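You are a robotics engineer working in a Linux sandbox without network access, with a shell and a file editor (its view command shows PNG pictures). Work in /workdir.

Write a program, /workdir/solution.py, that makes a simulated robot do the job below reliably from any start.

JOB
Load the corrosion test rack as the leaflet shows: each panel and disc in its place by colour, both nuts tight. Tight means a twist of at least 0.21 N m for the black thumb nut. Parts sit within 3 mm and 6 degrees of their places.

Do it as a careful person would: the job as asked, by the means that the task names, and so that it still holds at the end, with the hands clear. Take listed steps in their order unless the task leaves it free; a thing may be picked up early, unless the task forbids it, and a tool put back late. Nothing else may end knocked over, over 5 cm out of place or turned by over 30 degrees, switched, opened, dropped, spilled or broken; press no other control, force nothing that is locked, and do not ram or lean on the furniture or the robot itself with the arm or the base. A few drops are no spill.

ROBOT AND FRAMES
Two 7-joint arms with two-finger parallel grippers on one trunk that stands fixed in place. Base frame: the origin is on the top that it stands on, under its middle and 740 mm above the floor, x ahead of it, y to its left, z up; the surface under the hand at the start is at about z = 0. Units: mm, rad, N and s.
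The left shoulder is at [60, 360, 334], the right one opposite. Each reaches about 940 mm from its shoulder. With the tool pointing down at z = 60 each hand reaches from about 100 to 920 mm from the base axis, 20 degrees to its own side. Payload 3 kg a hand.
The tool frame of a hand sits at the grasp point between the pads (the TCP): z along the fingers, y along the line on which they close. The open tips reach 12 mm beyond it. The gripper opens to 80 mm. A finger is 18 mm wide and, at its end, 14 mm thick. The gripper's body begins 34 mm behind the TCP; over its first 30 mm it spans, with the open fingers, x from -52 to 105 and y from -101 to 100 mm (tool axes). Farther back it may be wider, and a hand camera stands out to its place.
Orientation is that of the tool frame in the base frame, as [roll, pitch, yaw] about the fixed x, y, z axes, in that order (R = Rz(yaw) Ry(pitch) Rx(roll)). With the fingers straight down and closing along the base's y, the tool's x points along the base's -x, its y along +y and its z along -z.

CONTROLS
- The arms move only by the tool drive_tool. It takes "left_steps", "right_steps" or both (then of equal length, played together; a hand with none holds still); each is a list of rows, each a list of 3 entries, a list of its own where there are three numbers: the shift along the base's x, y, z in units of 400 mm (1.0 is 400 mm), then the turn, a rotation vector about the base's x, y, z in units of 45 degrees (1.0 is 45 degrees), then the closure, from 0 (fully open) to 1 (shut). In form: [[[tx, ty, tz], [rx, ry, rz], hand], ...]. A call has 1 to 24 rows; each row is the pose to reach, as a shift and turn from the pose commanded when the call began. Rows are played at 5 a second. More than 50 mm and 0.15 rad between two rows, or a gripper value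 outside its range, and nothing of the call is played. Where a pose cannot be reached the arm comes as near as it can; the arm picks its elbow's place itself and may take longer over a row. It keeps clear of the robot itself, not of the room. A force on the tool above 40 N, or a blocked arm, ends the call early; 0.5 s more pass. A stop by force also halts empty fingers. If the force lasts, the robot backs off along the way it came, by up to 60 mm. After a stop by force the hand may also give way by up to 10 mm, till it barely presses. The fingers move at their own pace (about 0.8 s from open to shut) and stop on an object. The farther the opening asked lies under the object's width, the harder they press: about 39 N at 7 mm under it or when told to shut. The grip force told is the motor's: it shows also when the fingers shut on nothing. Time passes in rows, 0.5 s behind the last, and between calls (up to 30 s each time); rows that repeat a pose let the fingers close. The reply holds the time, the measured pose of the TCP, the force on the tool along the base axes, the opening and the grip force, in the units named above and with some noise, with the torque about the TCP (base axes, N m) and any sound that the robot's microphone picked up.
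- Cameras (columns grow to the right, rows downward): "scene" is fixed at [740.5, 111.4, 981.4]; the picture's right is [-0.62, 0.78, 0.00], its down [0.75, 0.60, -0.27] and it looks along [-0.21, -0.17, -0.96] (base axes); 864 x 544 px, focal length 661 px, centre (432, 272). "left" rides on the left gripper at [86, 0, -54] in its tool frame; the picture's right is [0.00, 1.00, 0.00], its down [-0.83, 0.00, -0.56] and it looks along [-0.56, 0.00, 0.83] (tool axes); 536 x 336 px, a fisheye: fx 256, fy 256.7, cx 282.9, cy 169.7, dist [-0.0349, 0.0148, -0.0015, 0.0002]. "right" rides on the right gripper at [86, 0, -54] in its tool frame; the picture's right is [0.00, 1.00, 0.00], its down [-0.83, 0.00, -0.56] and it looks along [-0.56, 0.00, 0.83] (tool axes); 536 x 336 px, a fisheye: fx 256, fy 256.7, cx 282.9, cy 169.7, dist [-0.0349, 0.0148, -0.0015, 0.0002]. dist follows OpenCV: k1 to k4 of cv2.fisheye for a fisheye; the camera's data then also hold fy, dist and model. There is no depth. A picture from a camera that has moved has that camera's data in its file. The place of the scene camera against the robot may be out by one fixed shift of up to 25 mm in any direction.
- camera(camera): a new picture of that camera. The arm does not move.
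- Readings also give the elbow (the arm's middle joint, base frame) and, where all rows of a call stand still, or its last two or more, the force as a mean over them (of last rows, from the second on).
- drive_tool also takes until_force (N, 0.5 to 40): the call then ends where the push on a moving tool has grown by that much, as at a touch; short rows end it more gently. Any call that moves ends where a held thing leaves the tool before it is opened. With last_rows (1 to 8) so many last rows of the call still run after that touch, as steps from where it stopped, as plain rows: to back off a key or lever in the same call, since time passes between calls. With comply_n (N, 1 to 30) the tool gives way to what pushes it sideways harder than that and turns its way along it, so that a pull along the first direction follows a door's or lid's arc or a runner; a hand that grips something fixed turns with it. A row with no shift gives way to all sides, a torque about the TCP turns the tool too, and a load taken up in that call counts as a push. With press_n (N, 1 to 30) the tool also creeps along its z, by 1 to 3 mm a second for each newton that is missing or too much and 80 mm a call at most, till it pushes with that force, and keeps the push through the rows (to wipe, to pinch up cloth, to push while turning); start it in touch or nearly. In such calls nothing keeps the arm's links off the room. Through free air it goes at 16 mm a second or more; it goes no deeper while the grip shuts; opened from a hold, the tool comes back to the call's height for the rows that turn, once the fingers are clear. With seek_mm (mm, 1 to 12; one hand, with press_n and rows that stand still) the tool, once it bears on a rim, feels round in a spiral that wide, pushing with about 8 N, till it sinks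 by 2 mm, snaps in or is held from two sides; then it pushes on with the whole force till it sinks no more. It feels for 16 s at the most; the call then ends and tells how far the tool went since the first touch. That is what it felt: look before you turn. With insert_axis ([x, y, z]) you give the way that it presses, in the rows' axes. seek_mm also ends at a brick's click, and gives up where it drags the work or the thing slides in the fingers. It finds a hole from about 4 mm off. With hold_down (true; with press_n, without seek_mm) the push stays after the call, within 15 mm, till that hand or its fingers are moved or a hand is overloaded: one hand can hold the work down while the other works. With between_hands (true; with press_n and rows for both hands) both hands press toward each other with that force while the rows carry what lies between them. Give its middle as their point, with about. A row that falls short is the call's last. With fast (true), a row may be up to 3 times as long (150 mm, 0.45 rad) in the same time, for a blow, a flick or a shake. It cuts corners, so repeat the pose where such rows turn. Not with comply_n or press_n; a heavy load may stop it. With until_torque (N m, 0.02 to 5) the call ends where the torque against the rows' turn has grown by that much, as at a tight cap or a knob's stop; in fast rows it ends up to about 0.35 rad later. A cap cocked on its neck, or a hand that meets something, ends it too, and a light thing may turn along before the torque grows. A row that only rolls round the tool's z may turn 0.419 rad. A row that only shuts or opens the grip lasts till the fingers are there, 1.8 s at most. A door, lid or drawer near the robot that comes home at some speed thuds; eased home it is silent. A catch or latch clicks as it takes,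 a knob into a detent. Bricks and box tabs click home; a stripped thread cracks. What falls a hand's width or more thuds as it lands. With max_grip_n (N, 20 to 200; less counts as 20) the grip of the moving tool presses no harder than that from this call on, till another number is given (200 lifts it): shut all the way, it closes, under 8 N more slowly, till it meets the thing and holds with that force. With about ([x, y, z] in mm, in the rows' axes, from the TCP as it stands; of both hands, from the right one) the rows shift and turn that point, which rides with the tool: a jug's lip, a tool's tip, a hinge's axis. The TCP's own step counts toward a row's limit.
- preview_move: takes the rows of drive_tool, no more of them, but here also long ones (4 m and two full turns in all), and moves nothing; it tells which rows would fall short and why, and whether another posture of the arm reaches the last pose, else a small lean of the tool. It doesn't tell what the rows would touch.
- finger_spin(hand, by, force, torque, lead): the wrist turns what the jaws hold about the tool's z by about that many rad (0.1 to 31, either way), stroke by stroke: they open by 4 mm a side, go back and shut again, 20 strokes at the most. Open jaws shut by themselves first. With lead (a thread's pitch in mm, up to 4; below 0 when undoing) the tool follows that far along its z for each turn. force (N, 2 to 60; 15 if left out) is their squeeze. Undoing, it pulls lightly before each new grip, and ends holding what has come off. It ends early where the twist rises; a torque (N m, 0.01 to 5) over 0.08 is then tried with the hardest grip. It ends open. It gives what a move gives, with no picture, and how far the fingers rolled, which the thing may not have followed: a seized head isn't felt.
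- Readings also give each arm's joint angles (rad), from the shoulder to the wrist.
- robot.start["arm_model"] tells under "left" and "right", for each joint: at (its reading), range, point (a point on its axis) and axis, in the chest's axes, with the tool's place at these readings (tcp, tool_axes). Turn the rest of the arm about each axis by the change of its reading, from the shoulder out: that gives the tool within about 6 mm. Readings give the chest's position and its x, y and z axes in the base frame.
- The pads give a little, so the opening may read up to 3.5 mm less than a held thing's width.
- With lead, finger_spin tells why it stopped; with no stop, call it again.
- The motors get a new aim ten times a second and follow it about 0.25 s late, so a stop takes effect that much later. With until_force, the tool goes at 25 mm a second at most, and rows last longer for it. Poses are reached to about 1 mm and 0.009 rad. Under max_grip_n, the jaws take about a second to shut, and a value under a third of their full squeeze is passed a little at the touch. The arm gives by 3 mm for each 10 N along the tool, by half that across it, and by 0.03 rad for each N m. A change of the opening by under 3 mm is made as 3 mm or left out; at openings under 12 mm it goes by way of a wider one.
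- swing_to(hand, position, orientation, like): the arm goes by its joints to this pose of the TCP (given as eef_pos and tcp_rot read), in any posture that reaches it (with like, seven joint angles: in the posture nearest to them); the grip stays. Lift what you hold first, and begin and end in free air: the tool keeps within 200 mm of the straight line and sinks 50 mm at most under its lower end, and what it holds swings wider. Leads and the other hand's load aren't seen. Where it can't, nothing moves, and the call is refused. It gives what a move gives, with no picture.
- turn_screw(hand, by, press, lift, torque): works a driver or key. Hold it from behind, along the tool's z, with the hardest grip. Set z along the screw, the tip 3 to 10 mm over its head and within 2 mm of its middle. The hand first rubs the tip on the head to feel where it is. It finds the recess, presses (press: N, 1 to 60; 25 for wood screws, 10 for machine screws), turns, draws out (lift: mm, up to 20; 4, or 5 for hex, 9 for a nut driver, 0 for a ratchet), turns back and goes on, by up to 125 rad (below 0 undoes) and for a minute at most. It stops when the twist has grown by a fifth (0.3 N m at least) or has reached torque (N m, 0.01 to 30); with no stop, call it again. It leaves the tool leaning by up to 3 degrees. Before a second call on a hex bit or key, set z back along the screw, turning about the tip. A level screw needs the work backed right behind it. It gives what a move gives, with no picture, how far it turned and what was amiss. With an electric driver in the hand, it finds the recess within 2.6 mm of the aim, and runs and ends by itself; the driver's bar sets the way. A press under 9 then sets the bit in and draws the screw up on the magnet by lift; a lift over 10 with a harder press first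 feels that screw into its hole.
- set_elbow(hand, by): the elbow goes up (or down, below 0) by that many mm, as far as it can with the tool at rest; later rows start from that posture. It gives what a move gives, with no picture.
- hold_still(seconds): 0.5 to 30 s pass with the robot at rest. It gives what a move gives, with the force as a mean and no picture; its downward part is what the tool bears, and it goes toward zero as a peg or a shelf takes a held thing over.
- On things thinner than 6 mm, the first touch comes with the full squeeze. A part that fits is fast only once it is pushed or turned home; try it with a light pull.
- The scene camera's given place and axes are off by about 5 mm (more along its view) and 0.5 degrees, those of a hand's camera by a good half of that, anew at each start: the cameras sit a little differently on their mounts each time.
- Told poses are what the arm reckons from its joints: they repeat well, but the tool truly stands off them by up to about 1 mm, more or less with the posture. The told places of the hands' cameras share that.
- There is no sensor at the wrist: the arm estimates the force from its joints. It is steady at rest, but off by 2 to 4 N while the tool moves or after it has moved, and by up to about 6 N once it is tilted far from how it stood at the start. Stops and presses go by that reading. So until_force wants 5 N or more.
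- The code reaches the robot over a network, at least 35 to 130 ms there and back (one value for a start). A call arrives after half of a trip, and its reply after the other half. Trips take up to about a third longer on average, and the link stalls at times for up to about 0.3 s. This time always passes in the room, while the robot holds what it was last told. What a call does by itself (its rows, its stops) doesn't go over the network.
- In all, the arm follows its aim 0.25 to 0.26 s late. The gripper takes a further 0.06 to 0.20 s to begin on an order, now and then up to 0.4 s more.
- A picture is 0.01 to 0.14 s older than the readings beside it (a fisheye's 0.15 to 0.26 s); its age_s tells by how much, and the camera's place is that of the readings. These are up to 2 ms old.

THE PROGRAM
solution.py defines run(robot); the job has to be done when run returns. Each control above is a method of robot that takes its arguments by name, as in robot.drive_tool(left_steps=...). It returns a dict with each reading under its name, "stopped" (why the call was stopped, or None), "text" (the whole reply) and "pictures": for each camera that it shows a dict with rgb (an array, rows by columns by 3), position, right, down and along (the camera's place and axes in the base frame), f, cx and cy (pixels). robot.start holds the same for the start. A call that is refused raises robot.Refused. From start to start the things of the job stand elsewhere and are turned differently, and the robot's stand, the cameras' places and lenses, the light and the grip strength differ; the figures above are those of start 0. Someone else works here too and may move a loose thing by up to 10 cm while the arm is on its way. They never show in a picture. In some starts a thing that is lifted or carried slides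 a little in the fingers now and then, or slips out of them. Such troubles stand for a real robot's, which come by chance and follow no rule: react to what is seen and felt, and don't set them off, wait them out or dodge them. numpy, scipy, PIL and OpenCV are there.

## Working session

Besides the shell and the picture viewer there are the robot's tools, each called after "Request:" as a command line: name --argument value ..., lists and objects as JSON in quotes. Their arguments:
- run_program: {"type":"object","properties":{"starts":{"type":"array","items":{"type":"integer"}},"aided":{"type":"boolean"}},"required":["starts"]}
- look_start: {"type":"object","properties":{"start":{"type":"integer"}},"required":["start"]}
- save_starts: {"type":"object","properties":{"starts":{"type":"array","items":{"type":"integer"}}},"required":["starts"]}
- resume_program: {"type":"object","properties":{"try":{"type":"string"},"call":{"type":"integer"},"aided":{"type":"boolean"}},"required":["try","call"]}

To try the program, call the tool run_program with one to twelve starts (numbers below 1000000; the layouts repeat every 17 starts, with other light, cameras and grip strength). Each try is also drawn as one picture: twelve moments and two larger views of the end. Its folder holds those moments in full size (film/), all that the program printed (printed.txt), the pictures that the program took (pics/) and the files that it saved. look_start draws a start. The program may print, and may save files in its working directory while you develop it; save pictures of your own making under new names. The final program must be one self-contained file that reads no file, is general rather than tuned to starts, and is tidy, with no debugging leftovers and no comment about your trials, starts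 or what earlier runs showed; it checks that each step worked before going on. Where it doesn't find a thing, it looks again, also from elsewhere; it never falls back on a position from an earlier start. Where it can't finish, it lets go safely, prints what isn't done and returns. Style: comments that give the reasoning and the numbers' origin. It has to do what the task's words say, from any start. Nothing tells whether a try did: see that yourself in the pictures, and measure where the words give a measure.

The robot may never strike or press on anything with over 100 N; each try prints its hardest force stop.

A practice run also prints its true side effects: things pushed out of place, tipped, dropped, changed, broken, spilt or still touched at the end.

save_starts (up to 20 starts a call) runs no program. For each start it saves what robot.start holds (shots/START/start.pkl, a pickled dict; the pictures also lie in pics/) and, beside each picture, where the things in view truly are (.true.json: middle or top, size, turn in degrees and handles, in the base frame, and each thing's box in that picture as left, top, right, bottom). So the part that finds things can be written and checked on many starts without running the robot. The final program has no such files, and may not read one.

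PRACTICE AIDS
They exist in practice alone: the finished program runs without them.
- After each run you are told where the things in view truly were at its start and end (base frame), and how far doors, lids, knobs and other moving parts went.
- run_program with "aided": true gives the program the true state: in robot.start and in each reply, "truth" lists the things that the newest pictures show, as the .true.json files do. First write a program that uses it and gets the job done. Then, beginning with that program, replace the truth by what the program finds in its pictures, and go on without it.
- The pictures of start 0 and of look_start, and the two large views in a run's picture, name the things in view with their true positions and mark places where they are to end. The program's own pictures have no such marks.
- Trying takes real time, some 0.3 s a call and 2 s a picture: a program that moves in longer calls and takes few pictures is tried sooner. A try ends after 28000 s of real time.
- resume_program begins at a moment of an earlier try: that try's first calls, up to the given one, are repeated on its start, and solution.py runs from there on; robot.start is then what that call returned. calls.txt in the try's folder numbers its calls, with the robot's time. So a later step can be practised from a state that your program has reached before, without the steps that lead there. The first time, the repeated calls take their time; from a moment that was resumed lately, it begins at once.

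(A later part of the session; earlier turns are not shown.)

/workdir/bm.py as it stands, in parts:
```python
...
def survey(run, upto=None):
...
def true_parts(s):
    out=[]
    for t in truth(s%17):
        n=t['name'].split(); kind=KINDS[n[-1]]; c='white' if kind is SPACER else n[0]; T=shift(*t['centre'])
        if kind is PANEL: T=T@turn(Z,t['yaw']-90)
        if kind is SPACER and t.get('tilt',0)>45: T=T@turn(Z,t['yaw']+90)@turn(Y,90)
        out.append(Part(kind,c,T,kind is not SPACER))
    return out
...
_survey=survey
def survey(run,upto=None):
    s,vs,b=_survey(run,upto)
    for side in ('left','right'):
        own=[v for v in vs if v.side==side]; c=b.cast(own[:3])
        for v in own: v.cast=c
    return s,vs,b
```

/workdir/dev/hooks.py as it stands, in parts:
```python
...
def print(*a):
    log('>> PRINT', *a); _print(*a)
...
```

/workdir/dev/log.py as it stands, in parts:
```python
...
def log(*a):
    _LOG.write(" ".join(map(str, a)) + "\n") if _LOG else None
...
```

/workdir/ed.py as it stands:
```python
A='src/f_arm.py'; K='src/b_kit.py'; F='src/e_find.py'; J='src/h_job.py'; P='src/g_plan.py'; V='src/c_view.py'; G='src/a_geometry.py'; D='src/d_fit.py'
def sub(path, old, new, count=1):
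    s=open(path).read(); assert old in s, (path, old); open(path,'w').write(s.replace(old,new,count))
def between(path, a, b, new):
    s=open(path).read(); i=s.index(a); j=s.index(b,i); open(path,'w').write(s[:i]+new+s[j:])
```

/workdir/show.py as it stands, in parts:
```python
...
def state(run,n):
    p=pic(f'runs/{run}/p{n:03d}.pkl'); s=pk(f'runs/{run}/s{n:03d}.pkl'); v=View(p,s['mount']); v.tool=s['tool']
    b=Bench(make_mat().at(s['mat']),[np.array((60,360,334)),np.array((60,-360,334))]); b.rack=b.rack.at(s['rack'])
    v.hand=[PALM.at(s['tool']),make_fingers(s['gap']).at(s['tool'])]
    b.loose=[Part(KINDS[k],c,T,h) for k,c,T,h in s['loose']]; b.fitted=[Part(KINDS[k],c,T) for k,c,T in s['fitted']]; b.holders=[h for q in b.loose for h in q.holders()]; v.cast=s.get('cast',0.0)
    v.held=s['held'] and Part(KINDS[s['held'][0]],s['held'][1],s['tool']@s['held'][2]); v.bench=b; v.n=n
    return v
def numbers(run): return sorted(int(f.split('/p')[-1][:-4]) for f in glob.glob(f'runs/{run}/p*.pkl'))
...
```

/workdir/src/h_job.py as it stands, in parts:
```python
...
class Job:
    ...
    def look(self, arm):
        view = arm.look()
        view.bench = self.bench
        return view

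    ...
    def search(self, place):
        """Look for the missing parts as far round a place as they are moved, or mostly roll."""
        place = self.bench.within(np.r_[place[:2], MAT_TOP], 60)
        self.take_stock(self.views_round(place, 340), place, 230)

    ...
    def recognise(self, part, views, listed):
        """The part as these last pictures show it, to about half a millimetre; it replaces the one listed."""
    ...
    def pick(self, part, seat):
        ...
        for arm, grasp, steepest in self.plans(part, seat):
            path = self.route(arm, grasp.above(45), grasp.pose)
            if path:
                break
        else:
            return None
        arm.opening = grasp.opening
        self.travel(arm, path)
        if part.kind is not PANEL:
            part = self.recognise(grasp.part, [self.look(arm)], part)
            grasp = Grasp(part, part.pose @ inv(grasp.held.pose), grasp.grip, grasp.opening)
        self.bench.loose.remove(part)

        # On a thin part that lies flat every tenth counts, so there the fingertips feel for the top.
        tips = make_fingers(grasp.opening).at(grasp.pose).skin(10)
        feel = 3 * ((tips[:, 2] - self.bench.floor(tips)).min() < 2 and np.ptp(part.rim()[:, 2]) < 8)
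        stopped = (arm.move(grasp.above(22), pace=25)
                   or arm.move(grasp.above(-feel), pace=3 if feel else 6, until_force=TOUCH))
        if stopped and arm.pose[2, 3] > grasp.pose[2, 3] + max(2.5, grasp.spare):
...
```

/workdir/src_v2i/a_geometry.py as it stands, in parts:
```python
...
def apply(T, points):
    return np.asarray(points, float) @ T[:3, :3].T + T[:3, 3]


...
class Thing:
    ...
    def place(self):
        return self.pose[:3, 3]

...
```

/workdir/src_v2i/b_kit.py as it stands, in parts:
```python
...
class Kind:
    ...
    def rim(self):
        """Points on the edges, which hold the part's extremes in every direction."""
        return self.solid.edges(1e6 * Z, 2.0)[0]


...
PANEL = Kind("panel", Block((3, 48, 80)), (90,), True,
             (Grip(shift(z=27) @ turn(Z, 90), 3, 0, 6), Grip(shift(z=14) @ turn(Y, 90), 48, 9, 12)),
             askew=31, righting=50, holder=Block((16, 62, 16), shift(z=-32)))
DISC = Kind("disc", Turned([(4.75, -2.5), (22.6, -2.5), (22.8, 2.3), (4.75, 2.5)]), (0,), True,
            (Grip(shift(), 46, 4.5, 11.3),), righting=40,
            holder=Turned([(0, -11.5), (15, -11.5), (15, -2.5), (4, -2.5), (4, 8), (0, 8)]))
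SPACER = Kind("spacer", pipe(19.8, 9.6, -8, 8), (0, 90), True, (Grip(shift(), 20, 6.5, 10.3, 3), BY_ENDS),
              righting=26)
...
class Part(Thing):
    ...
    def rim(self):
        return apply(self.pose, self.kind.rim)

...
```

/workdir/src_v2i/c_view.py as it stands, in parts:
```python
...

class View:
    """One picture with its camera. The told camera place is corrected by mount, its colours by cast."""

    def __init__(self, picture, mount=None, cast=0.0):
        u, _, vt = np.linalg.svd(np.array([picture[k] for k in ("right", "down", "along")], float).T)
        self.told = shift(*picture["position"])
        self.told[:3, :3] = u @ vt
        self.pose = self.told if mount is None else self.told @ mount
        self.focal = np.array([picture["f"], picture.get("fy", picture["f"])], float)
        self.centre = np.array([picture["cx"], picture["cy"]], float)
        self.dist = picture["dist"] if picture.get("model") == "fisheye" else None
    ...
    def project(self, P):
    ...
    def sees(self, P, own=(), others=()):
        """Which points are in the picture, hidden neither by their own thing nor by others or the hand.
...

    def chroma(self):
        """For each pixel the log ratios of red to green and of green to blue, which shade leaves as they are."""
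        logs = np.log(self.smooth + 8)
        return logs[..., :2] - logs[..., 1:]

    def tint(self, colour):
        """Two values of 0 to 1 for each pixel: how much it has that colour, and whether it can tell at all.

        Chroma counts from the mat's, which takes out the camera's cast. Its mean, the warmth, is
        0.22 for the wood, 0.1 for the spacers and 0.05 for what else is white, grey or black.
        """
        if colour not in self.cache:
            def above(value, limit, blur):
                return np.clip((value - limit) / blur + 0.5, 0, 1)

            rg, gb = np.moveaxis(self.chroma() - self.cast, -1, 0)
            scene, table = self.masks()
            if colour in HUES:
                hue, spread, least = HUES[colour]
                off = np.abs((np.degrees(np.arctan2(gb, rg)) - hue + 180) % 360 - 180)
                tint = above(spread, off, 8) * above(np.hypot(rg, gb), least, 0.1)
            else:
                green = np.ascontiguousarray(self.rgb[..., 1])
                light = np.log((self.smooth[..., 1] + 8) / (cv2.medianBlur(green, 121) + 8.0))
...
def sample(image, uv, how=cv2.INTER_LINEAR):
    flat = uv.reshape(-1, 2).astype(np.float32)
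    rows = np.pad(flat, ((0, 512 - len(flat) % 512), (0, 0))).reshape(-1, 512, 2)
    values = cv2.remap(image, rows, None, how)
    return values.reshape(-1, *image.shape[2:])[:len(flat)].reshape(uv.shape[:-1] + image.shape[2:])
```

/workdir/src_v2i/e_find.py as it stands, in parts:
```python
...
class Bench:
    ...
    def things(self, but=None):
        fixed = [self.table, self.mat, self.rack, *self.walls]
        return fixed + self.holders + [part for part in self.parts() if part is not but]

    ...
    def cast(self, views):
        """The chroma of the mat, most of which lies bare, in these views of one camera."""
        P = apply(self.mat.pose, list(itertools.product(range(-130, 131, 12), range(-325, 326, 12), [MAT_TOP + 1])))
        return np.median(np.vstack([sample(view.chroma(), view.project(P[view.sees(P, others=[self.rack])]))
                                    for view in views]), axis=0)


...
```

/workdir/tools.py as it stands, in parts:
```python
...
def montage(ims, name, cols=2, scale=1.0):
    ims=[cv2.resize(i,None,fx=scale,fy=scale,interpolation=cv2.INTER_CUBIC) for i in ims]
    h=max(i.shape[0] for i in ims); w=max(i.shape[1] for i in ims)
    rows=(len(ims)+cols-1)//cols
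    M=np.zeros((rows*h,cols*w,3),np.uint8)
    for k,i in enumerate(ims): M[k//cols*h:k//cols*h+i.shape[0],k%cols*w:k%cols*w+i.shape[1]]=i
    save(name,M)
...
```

```bash
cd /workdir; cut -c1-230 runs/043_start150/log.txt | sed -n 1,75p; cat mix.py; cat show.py
```

```text
>> t 757.1
#1 camera left
#2 t759 drive l n4  p[380.1, 600.8, 329.9] F[0.2, -1.3, 1.4] T0.17 q[-0.1, -0.5, -0.5, 2.5, -0.3, 1.1, -0.4] gap10.9/0  
#4 t764 drive r n21  p[405.8, -166.8, 242.9] F[-0.4, 0.3, -0.8] T0.18 q[0.2, -0.3, 0.3, 2.6, 0.1, 0.9, 0.1] gap30.0/0  
#5 camera right
#7 t770 drive r n24  p[539.6, -210.2, 242.6] F[-0.5, 0.1, 0.5] T0.12 q[0.3, -0.0, 0.1, 2.4, -0.1, 0.8, -1.8] gap30.0/0  
#8 camera right
>> lean 1s brass disc [487.5 -142.2 41.0] z[0.40 0.41 0.82] h59.0 0.64
>> lean 1s brass disc [516.7 -86.7 45.3] z[0.04 -0.87 0.48] h-75.2 -0.05
>> find brass disc 3s 0.64 [487, -142, 41] t35
#10 t778 drive r n24  p[473.4, -147.1, 150.1] F[-0.3, -0.4, 0.2] T-0.01 q[0.4, 0.1, 0.1, 2.5, 0.0, 0.7, 0.2] gap30.0/0  
#11 camera right
#13 t783 drive r n21  p[496.3, -153.8, 149.4] F[-1.8, 0.8, 0.5] T-0.02 q[0.2, 0.1, 0.2, 2.5, -0.2, 0.5, -1.6] gap30.0/0  
#14 camera right
>> lean 1s brass disc [487.8 -142.3 41.7] z[0.41 0.41 0.82] h59.1 0.68
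>> find brass disc 2s 0.68 [488, -142, 42] t35
>> inspect brass disc [487.5 -142.2 41.0] z[0.40 0.41 0.82] h59.0 -> brass disc [487.8 -142.3 41.7] z[0.41 0.41 0.82] h59.1
#16 t792 drive r n19  p[486.2, -141.7, 90.8] F[-0.2, 0.5, -1.3] T0.0 q[0.4, 0.3, 0.1, 2.6, -0.0, 0.1, -0.2] gap59.9/0  
#17 camera right
#19 t794 drive r n8  p[474.4, -146.5, 150.3] F[-1.9, 0.5, -0.4] T0.11 q[0.4, 0.1, 0.1, 2.5, 0.0, 0.7, 0.2] gap59.9/0  
#20 camera right
#22 t799 drive r n21  p[496.1, -154.0, 149.3] F[-0.1, -0.3, -1.6] T-0.08 q[0.3, 0.1, 0.2, 2.5, -0.2, 0.5, -1.6] gap59.9/0  
#23 camera right
>> find brass disc 0s 
>> inspect brass disc [487.8 -142.3 41.7] z[0.41 0.41 0.82] h40.8 -> None
>> recognise raised the brass disc is no longer where it was
>> pick raised the brass disc is no longer where it was
>> PRINT Trying again: the brass disc is no longer where it was.
#25 t804 drive r n21  p[406.2, -167.0, 242.4] F[-0.6, 0.5, 0.5] T0.02 q[0.2, -0.3, 0.3, 2.6, 0.1, 0.9, 0.1] gap59.9/0  
#26 camera right
#28 t810 drive r n24  p[539.0, -211.0, 242.6] F[-2.3, -0.5, -0.7] T0.24 q[0.3, -0.0, 0.1, 2.4, -0.1, 0.8, -1.8] gap59.9/0  
#29 camera right
>> lean 1s brass disc [487.6 -142.4 40.9] z[0.41 0.40 0.82] h45.1 0.64
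>> lean 1s brass disc [528.6 -85.1 36.2] z[-0.84 -0.33 0.43] h-165.4 -0.05
>> find brass disc 3s 0.64 [488, -142, 41] t35
#31 t818 drive r n21  p[473.8, -147.0, 150.0] F[0.1, 0.4, -0.5] T0.07 q[0.4, 0.1, 0.1, 2.5, 0.0, 0.7, 0.2] gap59.9/0  
#32 camera right
#34 t822 drive r n21  p[496.5, -154.1, 149.4] F[0.7, -0.2, 0.8] T0.0 q[0.2, 0.1, 0.2, 2.5, -0.2, 0.5, -1.6] gap59.9/0  
#35 camera right
>> lean 1s brass disc [487.5 -142.4 41.8] z[0.41 0.41 0.82] h45.0 0.67
>> find brass disc 2s 0.67 [488, -142, 42] t35
>> inspect brass disc [487.6 -142.4 40.9] z[0.41 0.40 0.82] h45.1 -> brass disc [487.5 -142.4 41.8] z[0.41 0.41 0.82] h45.0
#37 t830 drive r n19  p[486.4, -143.1, 91.4] F[0.7, -0.2, 0.5] T0.0 q[0.3, 0.3, 0.2, 2.6, 0.1, 0.2, -0.4] gap59.9/0  
#38 camera right
#40 t833 drive r n10  p[474.5, -146.8, 149.7] F[-0.4, 0.2, -2.8] T0.2 q[0.3, 0.1, 0.1, 2.5, 0.0, 0.7, 0.2] gap59.9/0  
#41 camera right
#43 t838 drive r n21  p[496.1, -153.9, 149.6] F[0.0, 0.0, -0.3] T0.15 q[0.2, 0.1, 0.2, 2.5, -0.2, 0.6, -1.6] gap59.9/0  
#44 camera right
>> find brass disc 0s 
>> inspect brass disc [487.5 -142.4 41.8] z[0.41 0.41 0.82] h45.0 -> None
>> recognise raised the brass disc is no longer where it was
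>> pick raised the brass disc is no longer where it was
>> PRINT Trying again: the brass disc is no longer where it was.
#46 t843 drive r n21  p[405.5, -167.1, 243.0] F[-0.5, 0.3, -1.6] T0.14 q[0.2, -0.3, 0.3, 2.6, 0.1, 0.9, 0.1] gap59.9/0  
#47 camera right
#49 t848 drive r n24  p[538.7, -210.7, 242.7] F[-0.1, -1.1, -2.4] T0.12 q[0.3, -0.0, 0.0, 2.4, -0.1, 0.8, -1.8] gap59.9/0  
#50 camera right
>> lean 1s brass disc [487.5 -142.2 41.0] z[0.40 0.42 0.81] h59.2 0.64
>> lean 1s brass disc [514.5 -86.6 45.1] z[0.34 -0.84 0.43] h-59.3 -0.04
>> find brass disc 3s 0.64 [487, -142, 41] t35
#52 t857 drive r n21  p[473.2, -146.3, 149.6] F[-1.9, -0.4, 0.2] T0.12 q[0.4, 0.1, 0.1, 2.5, 0.0, 0.7, 0.2] gap59.9/0  
#53 camera right
#55 t862 drive r n21  p[496.8, -154.5, 149.9] F[-0.5, 0.0, -0.3] T-0.05 q[0.2, 0.1, 0.2, 2.5, -0.2, 0.6, -1.6] gap59.9/0  
#56 camera right
>> lean 1s brass disc [487.6 -142.4 41.9] z[0.40 0.41 0.82] h75.3 0.68
>> find brass disc 2s 0.68 [488, -142, 42] t35
>> inspect brass disc [487.5 -142.2 41.0] z[0.40 0.42 0.81] h59.2 -> brass disc [487.6 -142.4 41.9] z[0.40 0.41 0.82] h75.3
#58 t869 drive r n19  p[485.4, -140.8, 91.4] F[-0.9, 0.6, -1.6] T-0.01 q[0.4, 0.3, 0.1, 2.6, -0.2, 0.1, -0.1] gap59.9/0  
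#59 camera right
#61 t872 drive r n8  p[473.8, -147.2, 149.8] F[-0.6, 0.9, -1.5] T0.02 q[0.3, 0.1, 0.1, 2.4, 0.0, 0.7, 0.2] gap59.9/0  
#62 camera right
#64 t877 drive r n21  p[496.7, -154.1, 149.8] F[-0.2, -0.4, -1.2] T-0.13 q[0.2, 0.1, 0.2, 2.5, -0.2, 0.6, -1.6] gap59.9/0  
#65 camera right
>> find brass disc 0s 
>> inspect brass disc [487.6 -142.4 41.9] z[0.40 0.41 0.82] h39.4 -> None
# mix.py run:N ... [-o] [-b]: montage across runs
import sys; from show import *
ims=[]; sc=1.5 if '-b' in sys.argv else 1
for a in sys.argv[1:]:
    if a[0]=='-': continue
    r,n=a.split(':'); run=[d.split('/')[-1] for d in glob.glob('runs/'+r.replace('_','_start'))][0]; N=numbers(run); v=state(run,min(N,key=lambda k:abs(k-int(n))))
    im=overlay(v,[v.bench.rack,*v.bench.parts()]+([v.held] if v.held else []),sc=2) if '-o' in sys.argv else np.ascontiguousarray(v.rgb[::-1,::-1])
    im=cv2.resize(im,(int(536*sc),int(336*sc)),interpolation=cv2.INTER_AREA); cv2.putText(im,f'{r}:{v.n}',(5,18),0,0.6,(255,255,0),2); ims.append(im)
montage(ims,'m.png',2 if sc>1 or len(ims)==4 else min(3,len(ims)),1)
# show.py RUN N... [-o] : montage of hand pictures (call numbers; negative = from the end); -o overlays the believed state
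from tools import *
import sys,glob
g=src(); globals().update(g)
KINDS={k.name:k for k in (PANEL,DISC,SPACER,NUT,TUBE,FUNNEL,CUP)}
def state(run,n):
    p=pic(f'runs/{run}/p{n:03d}.pkl'); s=pk(f'runs/{run}/s{n:03d}.pkl'); v=View(p,s['mount']); v.tool=s['tool']
    b=Bench(make_mat().at(s['mat']),[np.array((60,360,334)),np.array((60,-360,334))]); b.rack=b.rack.at(s['rack'])
    v.hand=[PALM.at(s['tool']),make_fingers(s['gap']).at(s['tool'])]
    b.loose=[Part(KINDS[k],c,T,h) for k,c,T,h in s['loose']]; b.fitted=[Part(KINDS[k],c,T) for k,c,T in s['fitted']]; b.holders=[h for q in b.loose for h in q.holders()]; v.cast=s.get('cast',0.0)
    v.held=s['held'] and Part(KINDS[s['held'][0]],s['held'][1],s['tool']@s['held'][2]); v.bench=b; v.n=n
    return v
def numbers(run): return sorted(int(f.split('/p')[-1][:-4]) for f in glob.glob(f'runs/{run}/p*.pkl'))
if __name__=='__main__':
    run=sys.argv[1]; a=[x for x in sys.argv[2:] if x[0]!='-' or x[1].isdigit()]; N=numbers(run); ims=[]
    sc=1.5 if '-b' in sys.argv else 1
    for x in map(int,a):
        v=state(run,N[x] if x<0 else min(N,key=lambda n:abs(n-x)))
        im=overlay(v,[v.bench.rack,*v.bench.parts()]+([v.held] if v.held else []),sc=2) if '-o' in sys.argv else np.ascontiguousarray(v.rgb[::-1,::-1])
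        im=cv2.resize(im,(int(536*sc),int(336*sc)),interpolation=cv2.INTER_AREA); cv2.putText(im,str(v.n),(5,18),0,0.6,(255,255,0),2); ims.append(im)
    montage(ims,'m.png',2 if sc>1 or len(ims)==4 else min(3,len(ims)),1)
```

```bash
cd /workdir && python3 mix.py 043_150:14 043_150:17 043_150:20 043_150:23 -o
```

```text
(no output)
```

View /workdir/v/m.png

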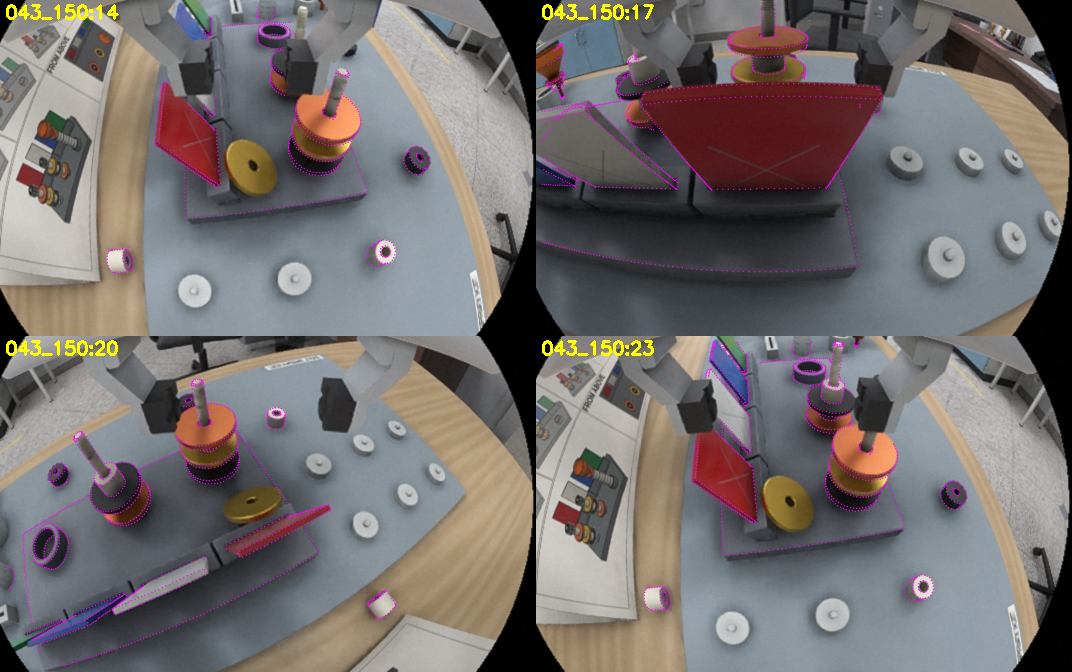

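```bash
cd /workdir && cat > hv.py <<'E'
# visible share of the part in hover pictures
from show import *
import re
out=[]
for f in sorted(glob.glob('runs/04[123]_*/log.txt')):
    run=f.split('/')[1]; n=0; cam=0
    for l in open(f):
        if l[0]=='#':
            n=int(l[1:].split()[0])
            if 'camera' in l: cam=n
        if l.startswith('>> recognise') and 'raised' not in l and 'panel' not in l:
            v=state(run,cam); P=[float(x) for x in re.search(r'\[([^]]*)\]',l).group(1).split()]
            p=min(v.bench.loose,key=lambda p:np.linalg.norm(p.place-P))
            out.append((round(v.sees(p.rim(),others=v.bench.things(p)).mean(),2),run,cam,p.name))
print(len(out),sorted(out)[:10])
v=state('043_start150',17); p=v.bench.loose[0]; print(p.name,v.sees(p.rim(),others=v.bench.things(p)).mean())
E
python3 hv.py; cat t2.py; cat b6.py; cat bm.py
```

```text
186 [(np.float64(0.43), '041_start153', 477, 'black nut'), (np.float64(0.87), '041_start134', 308, 'white spacer'), (np.float64(0.89), '041_start148', 495, 'white spacer'), (np.float64(0.91), '041_start151', 300, 'white spacer'), (np.float64(0.93), '041_start145', 415, 'brass disc'), (np.float64(0.93), '041_start148', 421, 'brass disc'), (np.float64(0.93), '041_start150', 411, 'brass disc'), (np.float64(0.93), '041_start154', 454, 'brass disc'), (np.float64(0.93), '041_start154', 488, 'white spacer'), (np.float64(0.94), '041_start134', 269, 'steel disc')]
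brass disc 0.0
from show import *
import re
ims=[]
seat=list(leaflet_steps())[1]
for run in sys.argv[1:]:
    L=open(f'runs/{run}/log.txt').read().split('\n'); ns=[]
    for i,l in enumerate(L):
        if 'SEATED white panel' in l: ns+=[int(x[1:].split()[0]) for x in L[:i] if ' camera ' in x][-2:]
    for n in ns[:4]:
        v=state(run,n); p=seat.part.at(v.bench.rack.pose@seat.settled.pose); P=p.place
        uv=v.project(P); s=v.pixel_size(P); r=80/s
        M=np.array([[150/r,0,150-uv[0]*150/r],[0,150/r,150-uv[1]*150/r]])
        a=cv2.warpAffine(v.rgb,M,(300,300),flags=cv2.INTER_CUBIC); t=v.tint('white'); t=(np.dstack([t[...,0],t[...,0],0.5*t[...,0]+0.5*(1-t[...,1])])*255).astype(np.uint8)
        a=np.vstack([a,cv2.warpAffine(t,M,(300,300))]); cv2.putText(a,f'{run[-3:]}:{v.n}',(3,15),0,0.5,(255,0,0),1); ims.append(a)
        W,B,_=v.silhouette(p); print(run,n,round(agreement(p,[v]),2),round(cover(p,[v],np.zeros((1,3)))[1],2),np.median(sample(v.chroma(),v.project(W))-v.cast,0).round(3),np.round(v.cast,3))
montage(ims,'m.png',4,1)
# all white parts on recorded surveys: true likeness / best false
import sys
from bm import *
from multiprocessing import Pool
cv2.setNumThreads(1)
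def one(run):
    s,vs,b=survey(run); N=sorted(int(f.split("/s")[-1][:-4]) for f in glob.glob(f"runs/{run}/s[0-9]*.pkl")); st=pk(f'runs/{run}/s{N[min(24,len(N)-1)]:03d}.pkl'); b.lay_out(st['mat'])
    for k,c,T,h in st['loose']:
        if k not in('spacer','nut') and c!='steel': b.add(Part(KINDS[k],c,T,h))
    b.holders+=[Part(CUP,'white',T) for name,T in st.get('holders',[]) if name!='holder']
    T=[p for p in true_parts(s) if p.kind is SPACER]; lab=Thing('l',[LABEL],b.mat.pose)
    r=find_parts(SPACER,'white',6,vs,b)
    ok=lambda p,q: np.linalg.norm(p.place-q.place)<4 and abs(p.tilt-q.tilt)<8
    tr=[max([l for p,l in r if ok(p,q)],default=0) for q in T]
    fa=[(round(l,2),p.place.round().astype(int).tolist(),round(p.tilt)) for p,l in r if not any(ok(p,q) for q in T) and l>0.3]
    return f'{run} L{s%17} '+' '.join(f'{x:.2f}'+'*'*int(lab.distance(q.place*[1,1,0]+8*Z)<22) for x,q in zip(tr,T))+f' / {fa[:3]}'
if __name__=='__main__':
    runs=[r.split('/')[-1] for p in sys.argv[1:] for r in sorted(glob.glob(f'runs/{p}_start*'))]
    with Pool(int(os.cpu_count())) as pool:
        for o in pool.imap(one,runs): print(o.replace('np.float64',''),flush=True)
# benchmark data: survey pictures of earlier runs with calibrated mounts + truth
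from tools import *
import glob, os, sys, time
g=src(); globals().update(g)
KINDS={k.name:k for k in (PANEL,DISC,SPACER,NUT,TUBE,FUNNEL,CUP)}
SH=[np.array((60,360,334)),np.array((60,-360,334))]
def survey(run, upto=None):
    s=int(run.split('start')[1])
    if run.startswith('009'):
        vs=views_of(g,run); mo=pk('mounts9.pkl')[s]
        b=Bench(make_mat().at(matpose(g,s)),SH); b.rack=b.rack.at(matpose(g,s)@shift(-39.7,1))
    else:
        N=sorted(int(f.split('/p')[-1][:-4]) for f in glob.glob(f'runs/{run}/p*.pkl')); vs=[]; mo={}
        L=open(f'runs/{run}/log.txt').read().split('\n'); k=next((i for i,l in enumerate(L) if l.startswith('>> find')),len(L))
        last=max(int(l[1:].split()[0]) for l in L[:k] if l.startswith('#'))
        for n in N:
            if not os.path.exists(f'runs/{run}/s{n:03d}.pkl'): continue
            st=pk(f'runs/{run}/s{n:03d}.pkl'); p=pk(f'runs/{run}/p{n:03d}.pkl'); mo[p['side']]=st['mount']
            if n<=(upto or last):
                p=pic(f'runs/{run}/p{n:03d}.pkl'); v=View(p); v.side=p['side']; v.n=n; v.hand=[PALM.at(st['tool']),make_fingers(st['gap']).at(st['tool'])]; vs.append(v)
        if os.path.exists(f'runs/{run}/mounts.pkl'): mo=pk(f'runs/{run}/mounts.pkl')
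        b=Bench(make_mat().at(matpose(g,s)),SH); b.rack=b.rack.at(matpose(g,s)@shift(-39.7,1))
    for v in vs: v.pose=v.told@mo[v.side]; v.bench=b
    return s,vs,b
def true_parts(s):
    out=[]
    for t in truth(s%17):
        n=t['name'].split(); kind=KINDS[n[-1]]; c='white' if kind is SPACER else n[0]; T=shift(*t['centre'])
        if kind is PANEL: T=T@turn(Z,t['yaw']-90)
        if kind is SPACER and t.get('tilt',0)>45: T=T@turn(Z,t['yaw']+90)@turn(Y,90)
        out.append(Part(kind,c,T,kind is not SPACER))
    return out
RUNS=[f'009_start{s}' for s in (35,36,37,38,39,40,41,48,49)]+[f'015_start{s}' for s in (0,52,64,65,66,67)]
def cast_from(views,b):
    P=apply(b.mat.pose,list(itertools.product(range(-130,131,12),range(-325,326,12),[8.5])))
    return np.median(np.vstack([sample(v.chroma(),v.project(P[v.sees(P,[],[b.rack])])) for v in views]),0)
_survey=survey
def survey(run,upto=None):
    s,vs,b=_survey(run,upto)
    for side in ('left','right'):
        own=[v for v in vs if v.side==side]; c=b.cast(own[:3])
        for v in own: v.cast=c
    return s,vs,b
```

```bash
cd /workdir && python3 - <<'E'
from ed import *
sub(J,"""        if part.kind is not PANEL:
            part = self.recognise(grasp.part, [self.look(arm)], part)
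""","""        # A part that has fallen behind a fitted one may be hidden from here; it is taken as it was seen before.
        view = None if part.kind is PANEL else self.look(arm)
        if view and view.sees(part.rim(), others=self.bench.things(part)).mean() > 0.25:
            part = self.recognise(grasp.part, [view], part)
""")
E
python3 - <<'E'
from show import *
print(numbers('041_start146'))
E
grep '>>' runs/041_start146/log.txt | cut -c1-200 | head -60
```

```text
[4, 7, 10, 13, 16, 19, 25, 28, 31, 35, 38, 41, 44, 48, 53, 56, 62, 65, 68, 71, 76, 80, 83, 86, 89, 92, 95, 99, 102, 105, 109, 112, 116, 119, 124, 127, 130, 134, 137, 140, 143, 146, 155, 174, 177, 182, 185, 194, 218, 221, 224, 227, 231, 234, 237, 240, 243, 247, 250, 253, 257, 260, 264, 267, 270, 274, 277, 282, 285, 288, 292, 295, 300, 305, 308, 311]
>> flat 2s rack [469.3 -91.5 0.0] z[0.00 0.00 1.00] h0.1 0.43
>> mount [ 1.51 -2.59  1.94] [0.53 0.13 0.01] rack [464.8 -89.2 -0.1] z[-0.01 0.00 1.00] h0.1
>> mount [-1.94  1.11 -2.48] [-0.08 -0.04  0.04] rack [465.5 -90.9 -0.6] z[-0.00 -0.00 1.00] h0.1
>> flat 1s mat [505.5 -90.5 0.0] z[0.00 0.00 1.00] h0.1 0.49
>> find red panel 3s 0.71 [384, 199, 48] t1H
>> find blue panel 3s 0.67 [385, 114, 48] t0H
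>> find green panel 3s 0.72 [459, 199, 48] t0H
>> find orange funnel 39s 0.73 [641, 104, 46] t1
>> find orange funnel 5s 0.70 [641, 105, 45] t1
>> inspect orange funnel [641.4 104.2 45.7] z[0.01 -0.00 1.00] h0.0 -> orange funnel [641.5 104.5 45.4] z[0.00 -0.01 1.00] h0.0
>> lean 3s copper disc [390.0 -412.5 18.0] z[0.03 -0.02 1.00] h-0.1 0.2
>> find copper disc 5s 0.74 [466, -281, 19] t0H; 0.35 [390, -412, 19] t0H
>> find copper disc 0s 
>> inspect copper disc [390.2 -412.3 19.0] z[0.00 -0.00 1.00] h0.0 H -> None
>> find brass disc 2s 0.75 [390, -281, 19] t0H; 0.72 [391, -347, 19] t0H
>> lean 8s white tube [582.4 335.1 13.6] z[-0.09 0.99 0.06] h94.3 0.41
>> lean 5s white tube [560.7 -643.7 33.7] z[-0.30 0.65 0.70] h115.9 0.04
>> find white tube 25s 0.41 [582, 335, 14] t86
>> find white tube 1s 0.68 [581, 344, 14] t90
>> gaping 0.31 0.68 0.61
>> inspect white tube [582.4 335.1 13.6] z[-0.09 0.99 0.06] h94.3 -> white tube [581.4 344.3 14.3] z[-0.10 1.00 0.01] h94.9
>> lean 10s white panel [657.3 -339.7 29.4] z[-0.20 -0.96 0.21] h-12.4 0.1
>> lean 12s white panel [344.1 92.8 35.0] z[0.25 0.92 0.29] h162.7 0.1
>> find white panel 33s 0.28 [460, 114, 48] t0H
>> find white panel 1s 0.58 [460, 114, 48] t0H
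>> inspect white panel [460.3 114.2 48.2] z[0.00 -0.00 1.00] h0.0 H -> white panel [460.1 113.8 47.8] z[0.01 0.00 1.00] h0.1 H
>> lean 2s white cup [580.3 374.3 17.9] z[-0.99 -0.04 0.16] h-160.0 0.45
>> find white cup 2s 0.45 [580, 374, 18] t81
>> lean 2s white spacer [588.9 309.0 11.6] z[0.28 0.17 0.95] h44.8 0.19
>> find white spacer 6s 
>> find black nut 10s 0.78 [663, -49, 17] t0; 0.78 [648, -179, 17] t0; 0.45 [505, -3, 39] t90; 0.38 [478, -405, 21] t90; 0.37 [451, -409, 21] t90
>> find black nut 1s 0.77 [662, -48, 17] t0
>> inspect black nut [662.7 -49.2 16.7] z[0.00 0.00 1.00] h-0.0 -> black nut [662.0 -47.8 16.7] z[-0.00 0.00 1.00] h0.0
>> find black nut 1s 0.76 [648, -179, 17] t0
>> inspect black nut [648.4 -179.1 17.0] z[0.00 -0.00 1.00] h0.0 -> black nut [648.1 -178.9 16.7] z[-0.00 0.00 1.00] h-0.0
>> find steel disc 2s 0.80 [465, -412, 19] t0H; 0.78 [465, -346, 19] t0H
>> lean 2s copper disc [390.2 -412.5 17.9] z[0.02 -0.01 1.00] h44.9 0.4
>> lean 2s copper disc [465.8 -280.7 18.9] z[0.02 0.00 1.00] h104.9 0.7
>> find copper disc 6s 0.55 [390, -412, 19] t0H
>> find copper disc 0s 
>> inspect copper disc [390.4 -412.5 19.0] z[0.00 -0.00 1.00] h0.0 H -> None
>> lean 2s white cup [582.0 316.6 21.1] z[0.97 0.09 0.24] h-0.0 0.36
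>> lean 2s white cup [580.6 375.0 17.8] z[-0.99 -0.01 0.14] h-177.1 0.51
>> find white cup 4s 0.51 [581, 375, 18] t82; 0.36 [582, 317, 21] t76
>> lean 2s white spacer [581.5 308.3 10.3] z[-0.33 0.18 0.93] h157.5 0.21
>> lean 2s white spacer [575.2 380.8 22.1] z[0.30 -0.39 0.87] h-45.5 0.42
>> lean 1s white spacer [575.7 336.0 10.7] z[0.96 0.06 0.26] h2.2 0.28
>> lean 1s white spacer [364.3 -682.5 4.8] z[0.40 -0.13 0.91] h-22.6 0.01
>> lean 1s white spacer [587.9 357.6 12.4] z[1.00 0.09 0.01] h-59.3 0.25
>> find white spacer 12s 0.42 [575, 381, 22] t29
>> lean 1s white spacer [572.6 381.5 12.6] z[0.27 -0.96 -0.02] h108.9 0.34
>> find white spacer 1s 0.36 [576, 382, 10] t90
>> inspect white spacer [575.2 380.8 22.1] z[0.30 -0.39 0.87] h-45.5 -> white spacer [575.6 382.3 9.9] z[-0.27 0.96 0.00] h110.1
>> find copper disc 1s 0.71 [390, -412, 19] t0H
>> lean 2s white cup [583.0 316.6 21.3] z[0.99 0.09 0.14] h18.5 0.52
>> lean 2s white cup [576.9 373.1 21.5] z[0.99 0.11 0.12] h19.3 0.5
>> find white cup 4s 0.52 [583, 317, 21] t82
>> lean 1s white spacer [580.8 308.8 17.8] z[0.11 0.02 0.99] h0.5 0.23
>> lean 1s white spacer [570.7 379.6 21.6] z[0.96 0.28 0.09] h19.7 0.34
>> lean 1s white spacer [573.1 354.1 12.4] z[-0.99 -0.09 -0.09] h2.5 0.42
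```

```bash
cd /workdir && python3 mix.py 041_146:4 041_146:7 041_146:13 041_146:53 041_146:221 041_146:28; cat > ex.py <<'E'
# exposure of the mat per hand camera, over all saved starts and runs
from bm import *
out=[]
for run in sorted(r.split('/')[-1] for r in glob.glob('runs/0*_start*')):
    if not os.path.exists(f'runs/{run}/log.txt') or not glob.glob(f'runs/{run}/s00*.pkl') or run[:3] not in ('022','023','026','027','036','038','041'): continue
    try: s,vs,b=_survey(run) if 0 else survey(run)
    except Exception as e: continue
    P=apply(b.mat.pose,list(itertools.product(range(-130,131,24),range(-325,326,24),[9])))
    for side in ('left','right'):
        c=np.vstack([sample(v.smooth,v.project(P[v.sees(P,[],[b.rack])])) for v in vs if v.side==side])
        out.append((int(np.median(c.max(1))),round(float((c.max(1)>250).mean()),2),run[-3:],side))
print(sorted(out))
E
timeout 560 python3 ex.py
```

```text
[(124, 0.0, '104', 'left'), (126, 0.0, '114', 'left'), (126, 0.0, '121', 'left'), (128, 0.0, '153', 'right'), (128, 0.0, 't52', 'left'), (129, 0.0, 't52', 'right'), (131, 0.0, '115', 'left'), (131, 0.0, '207', 'left'), (132, 0.0, '107', 'left'), (132, 0.0, 't73', 'left'), (132, 0.0, 't97', 'right'), (134, 0.0, '125', 'right'), (134, 0.0, '126', 'right'), (135, 0.0, '204', 'left'), (135, 0.0, 't75', 'right'), (136, 0.0, '131', 'left'), (138, 0.0, '116', 'left'), (138, 0.0, '121', 'right'), (138, 0.0, '150', 'right'), (139, 0.0, 't88', 'left'), (140, 0.0, '122', 'left'), (140, 0.0, '154', 'right'), (140, 0.0, '206', 'right'), (141, 0.0, '130', 'left'), (141, 0.0, '147', 'left'), (141, 0.0, 't97', 'left'), (142, 0.0, '116', 'right'), (142, 0.0, '208', 'right'), (142, 0.0, 't67', 'left'), (143, 0.0, '112', 'left'), (143, 0.0, '114', 'right'), (143, 0.0, '125',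 'left'), (143, 0.0, '133', 'left'), (143, 0.0, '151', 'left'), (143, 0.0, 't98', 'right'), (144, 0.0, '104', 'right'), (144, 0.0, '131', 'right'), (144, 0.0, 't67', 'right'), (144, 0.0, 't70', 'right'), (144, 0.0, 't87', 'left'), (145, 0.0, '133', 'right'), (145, 0.0, '145', 'right'), (146, 0.0, '105', 'left'), (146, 0.0, '124', 'right'), (146, 0.0, '152', 'right'), (146, 0.0, '154', 'left'), (146, 0.0, '210', 'right'), (147, 0.0, '128', 'right'), (147, 0.0, '162', 'left'), (148, 0.0, '107', 'right'), (148, 0.0, '115', 'right'), (148, 0.0, '120', 'left'), (148, 0.0, 't98', 'left'), (149, 0.0, '150', 'left'), (150, 0.0, '103', 'right'), (150, 0.0, '108', 'left'), (150, 0.0, '111', 'right'), (150, 0.0, '122', 'right'), (150, 0.0, '205', 'left'), (150, 0.0, 't93', 'right'), (151, 0.0, '108', 'right'), (151, 0.0, '111', 'left'), (151, 0.0, '134', 'left'), (151, 0.0, '148', 'right'), (151, 0.01, 't73', 'right'), (152, 0.0, '151', 'right'), (152, 0.0, '153', 'left'), (152, 0.0, '206', 'left'), (152, 0.0, '209', 'right'), (153, 0.0, '204', 'right'), (153, 0.01, '101', 'right'), (154, 0.0, '105', 'right'), (154, 0.0, '117', 'left'), (154, 0.0, '132', 'left'), (154, 0.0, 't92', 'left'), (155, 0.0, '118', 'left'), (155, 0.0, '145', 'left'), (155, 0.0, '207', 'right'), (155, 0.0, 't81', 'left'), (155, 0.0, 't92', 'right'), (155, 0.0, 't93', 'left'), (156, 0.0, '101', 'left'), (156, 0.0, '110', 'left'), (156, 0.01, '120', 'right'), (156, 0.01, 't87', 'right'), (157, 0.01, '205', 'right'), (158, 0.0, '123', 'right'), (158, 0.0, 't75', 'left'), (158, 0.01, '119', 'right'), (159, 0.0, '102', 'right'), (159, 0.0, '127', 'left'), (159, 0.0, '127', 'right'), (159, 0.0, '146', 'left'), (159, 0.0, '149', 'left'), (159, 0.0, '208', 'left'), (159, 0.0, 't90', 'right'), (159, 0.01, '130', 'right'),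 (159, 0.01, '132', 'right'), (160, 0.0, '113', 'left'), (160, 0.0, '123', 'left'), (160, 0.0, 't88', 'right'), (160, 0.01, '109', 'right'), (161, 0.0, '103', 'left'), (161, 0.0, '109', 'left'), (161, 0.0, '124', 'left'), (162, 0.0, '106', 'left'), (162, 0.0, '112', 'right'), (162, 0.0, '128', 'left'), (162, 0.0, 't90', 'left'), (163, 0.0, '209', 'left'), (163, 0.01, '110', 'right'), (164, 0.0, '119', 'left'), (164, 0.0, '134', 'right'), (164, 0.0, '152', 'left'), (164, 0.0, '210', 'left'), (165, 0.0, 't70', 'left'), (165, 0.01, '149', 'right'), (168, 0.0, '106', 'right'), (168, 0.0, '148', 'left'), (170, 0.0, '102', 'left'), (172, 0.0, '126', 'left'), (174, 0.02, '162', 'right'), (175, 0.0, '113', 'right'), (177, 0.02, '147', 'right'), (178, 0.02, '118', 'right'), (180, 0.01, '117', 'right'), (180, 0.02, 't81', 'right'), (184, 0.0, '129', 'left'), (186, 0.01, '129', 'right'), (254, 0.68, '146', 'right')]
```

View /workdir/v/m.png

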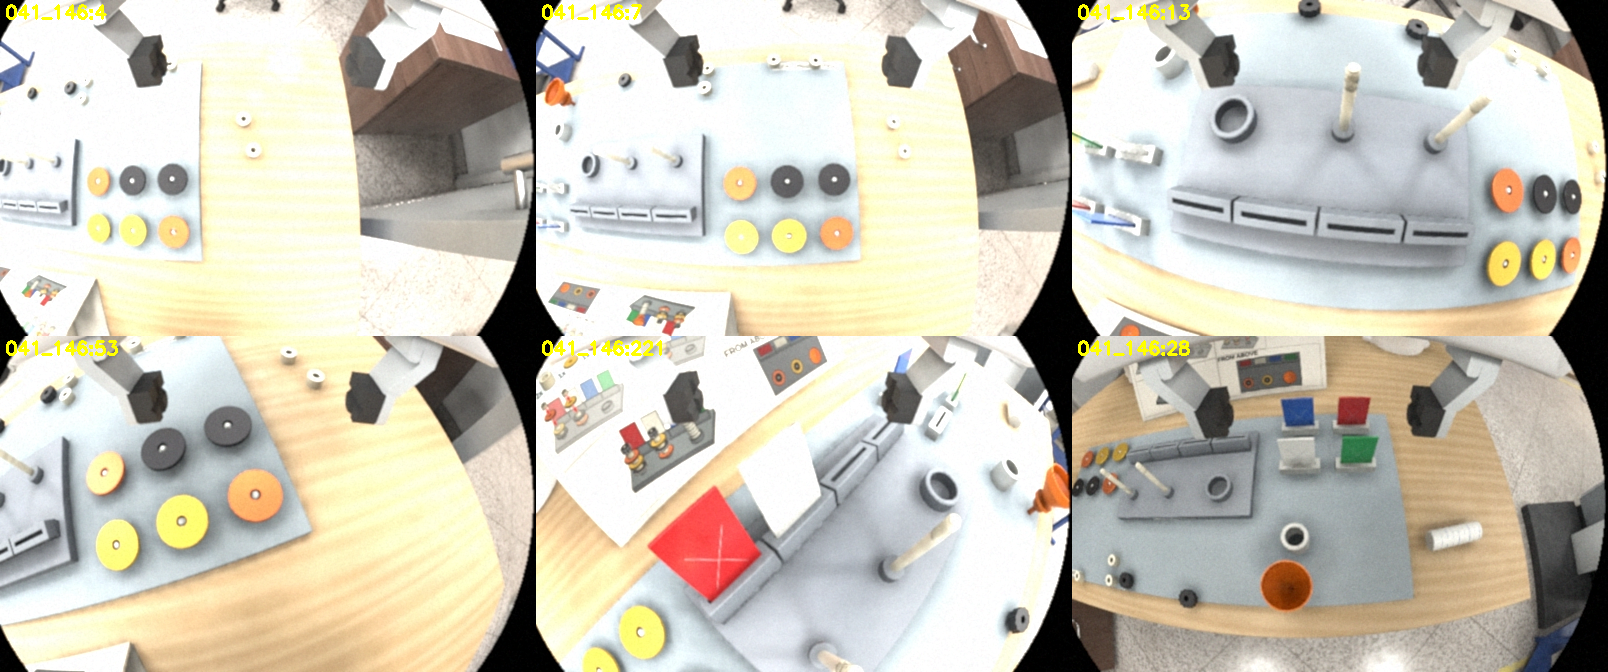

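```bash
cd /workdir && rm -rf src_v2j0 && cp -r src src_v2j0 && python3 - <<'E'
from ed import *
sub(F,'''        """The chroma of the mat, most of which lies bare, in these views of one camera."""
''','''        """The chroma of the mat, most of which lies bare, where these views of one camera aren't overexposed."""
''')
sub(F,"""        return np.median(np.vstack([sample(view.chroma(), view.project(P[view.sees(P, others=[self.rack])]))
                                    for view in views]), axis=0)
""","""        rgb = np.vstack([sample(view.smooth, view.project(P[view.sees(P, others=[self.rack])])) for view in views])
        return np.median(chroma(rgb[rgb.max(1) <= max(BURNT, np.percentile(rgb.max(1), 10))]), axis=0)
""")
between(V,"    def chroma(self):","    def tint(self, colour):","")
E
sed -n '/def masks/,/def tensor/p' src/c_view.py | sed -n 12,22p; cat ed.py
```

```text
            self.cache["masks"] = scene, scene & table
        return self.cache["masks"]

    def tint(self, colour):
        """Two values of 0 to 1 for each pixel: how much it has that colour, and whether it can tell at all.

        Chroma counts from the mat's, which takes out the camera's cast. Its mean, the warmth, is
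        0.22 for the wood, 0.1 for the spacers and 0.05 for what else is white, grey or black.
        """
        if colour not in self.cache:
            def above(value, limit, blur):
A='src/f_arm.py'; K='src/b_kit.py'; F='src/e_find.py'; J='src/h_job.py'; P='src/g_plan.py'; V='src/c_view.py'; G='src/a_geometry.py'; D='src/d_fit.py'
def sub(path, old, new, count=1):
    s=open(path).read(); assert old in s, (path, old); open(path,'w').write(s.replace(old,new,count))
def between(path, a, b, new):
    s=open(path).read(); i=s.index(a); j=s.index(b,i); open(path,'w').write(s[:i]+new+s[j:])
```

```bash
cd /workdir && python3 - <<'E'
from ed import *
sub(V,'''

class View:''','''# From this grey level on, a pixel may be overexposed.
BURNT = 245


def chroma(rgb):
    """The log ratios of red to green and of green to blue, which shade leaves as they are."""
    logs = np.log(rgb + 8)
    return logs[..., :2] - logs[..., 1:]


class View:''')
sub(V,"self.chroma() - self.cast","chroma(self.smooth) - self.cast")
E
cat > t21.py <<'E'
from bm import *
s,vs,b=survey('041_start146',upto=320); R=[v for v in vs if v.side=='right']; c=b.cast(R[:6]); print(c, b.cast([v for v in vs if v.side=='left'][:6]))
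ims=[]
for v in R:
    v.cast=c
    if v.n in map(int,sys.argv[2:]):
        t=v.tint(sys.argv[1]); t=(np.dstack([t[...,0],t[...,0],0.5*t[...,0]+0.5*(1-t[...,1])])*255).astype(np.uint8)
        ims.append(np.vstack([v.rgb[::-1,::-1],t[::-1,::-1]]))
montage(ims,'m.png',3,1)
for p in true_parts(s):
    if p.kind is SPACER or p.colour in('copper','brass'):
        print(p.name,[(v.n,sample(v.smooth,v.project(p.place+[7+6*(p.kind is DISC),0,p.kind.half])[None])[0].round().astype(int).tolist()) for v in R if v.n in (4,7,10,53) and v.sees(p.place[None])[0]])
E
python3 t21.py white 7 53 221
```

```text
[-0.04905772 -0.0158217 ] [-0.04942274 -0.00393248]
white spacer [(4, [255, 254, 252]), (7, [254, 254, 253]), (10, [255, 254, 255]), (53, [252, 252, 248])]
copper disc [(4, [253, 227, 135]), (7, [255, 188, 112]), (10, [254, 207, 123]), (53, [255, 207, 123])]
white spacer [(4, [253, 253, 253]), (7, [255, 254, 252]), (10, [255, 255, 253]), (53, [253, 254, 252])]
brass disc [(4, [254, 254, 138]), (7, [253, 253, 154]), (10, [254, 254, 125]), (53, [254, 253, 147])]
white spacer [(7, [255, 255, 251])]
white spacer [(4, [254, 255, 255]), (7, [251, 251, 250]), (10, [254, 254, 253]), (53, [254, 254, 253])]
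copper disc [(4, [254, 230, 141]), (7, [253, 217, 130]), (10, [255, 210, 128]), (53, [255, 254, 174])]
white spacer [(4, [254, 254, 253]), (7, [253, 252, 250]), (10, [255, 255, 254]), (53, [253, 252, 247])]
brass disc [(4, [255, 255, 146]), (7, [255, 255, 132]), (10, [254, 254, 123]), (53, [254, 254, 121])]
white spacer [(4, [255, 255, 254]), (7, [255, 254, 253])]
```

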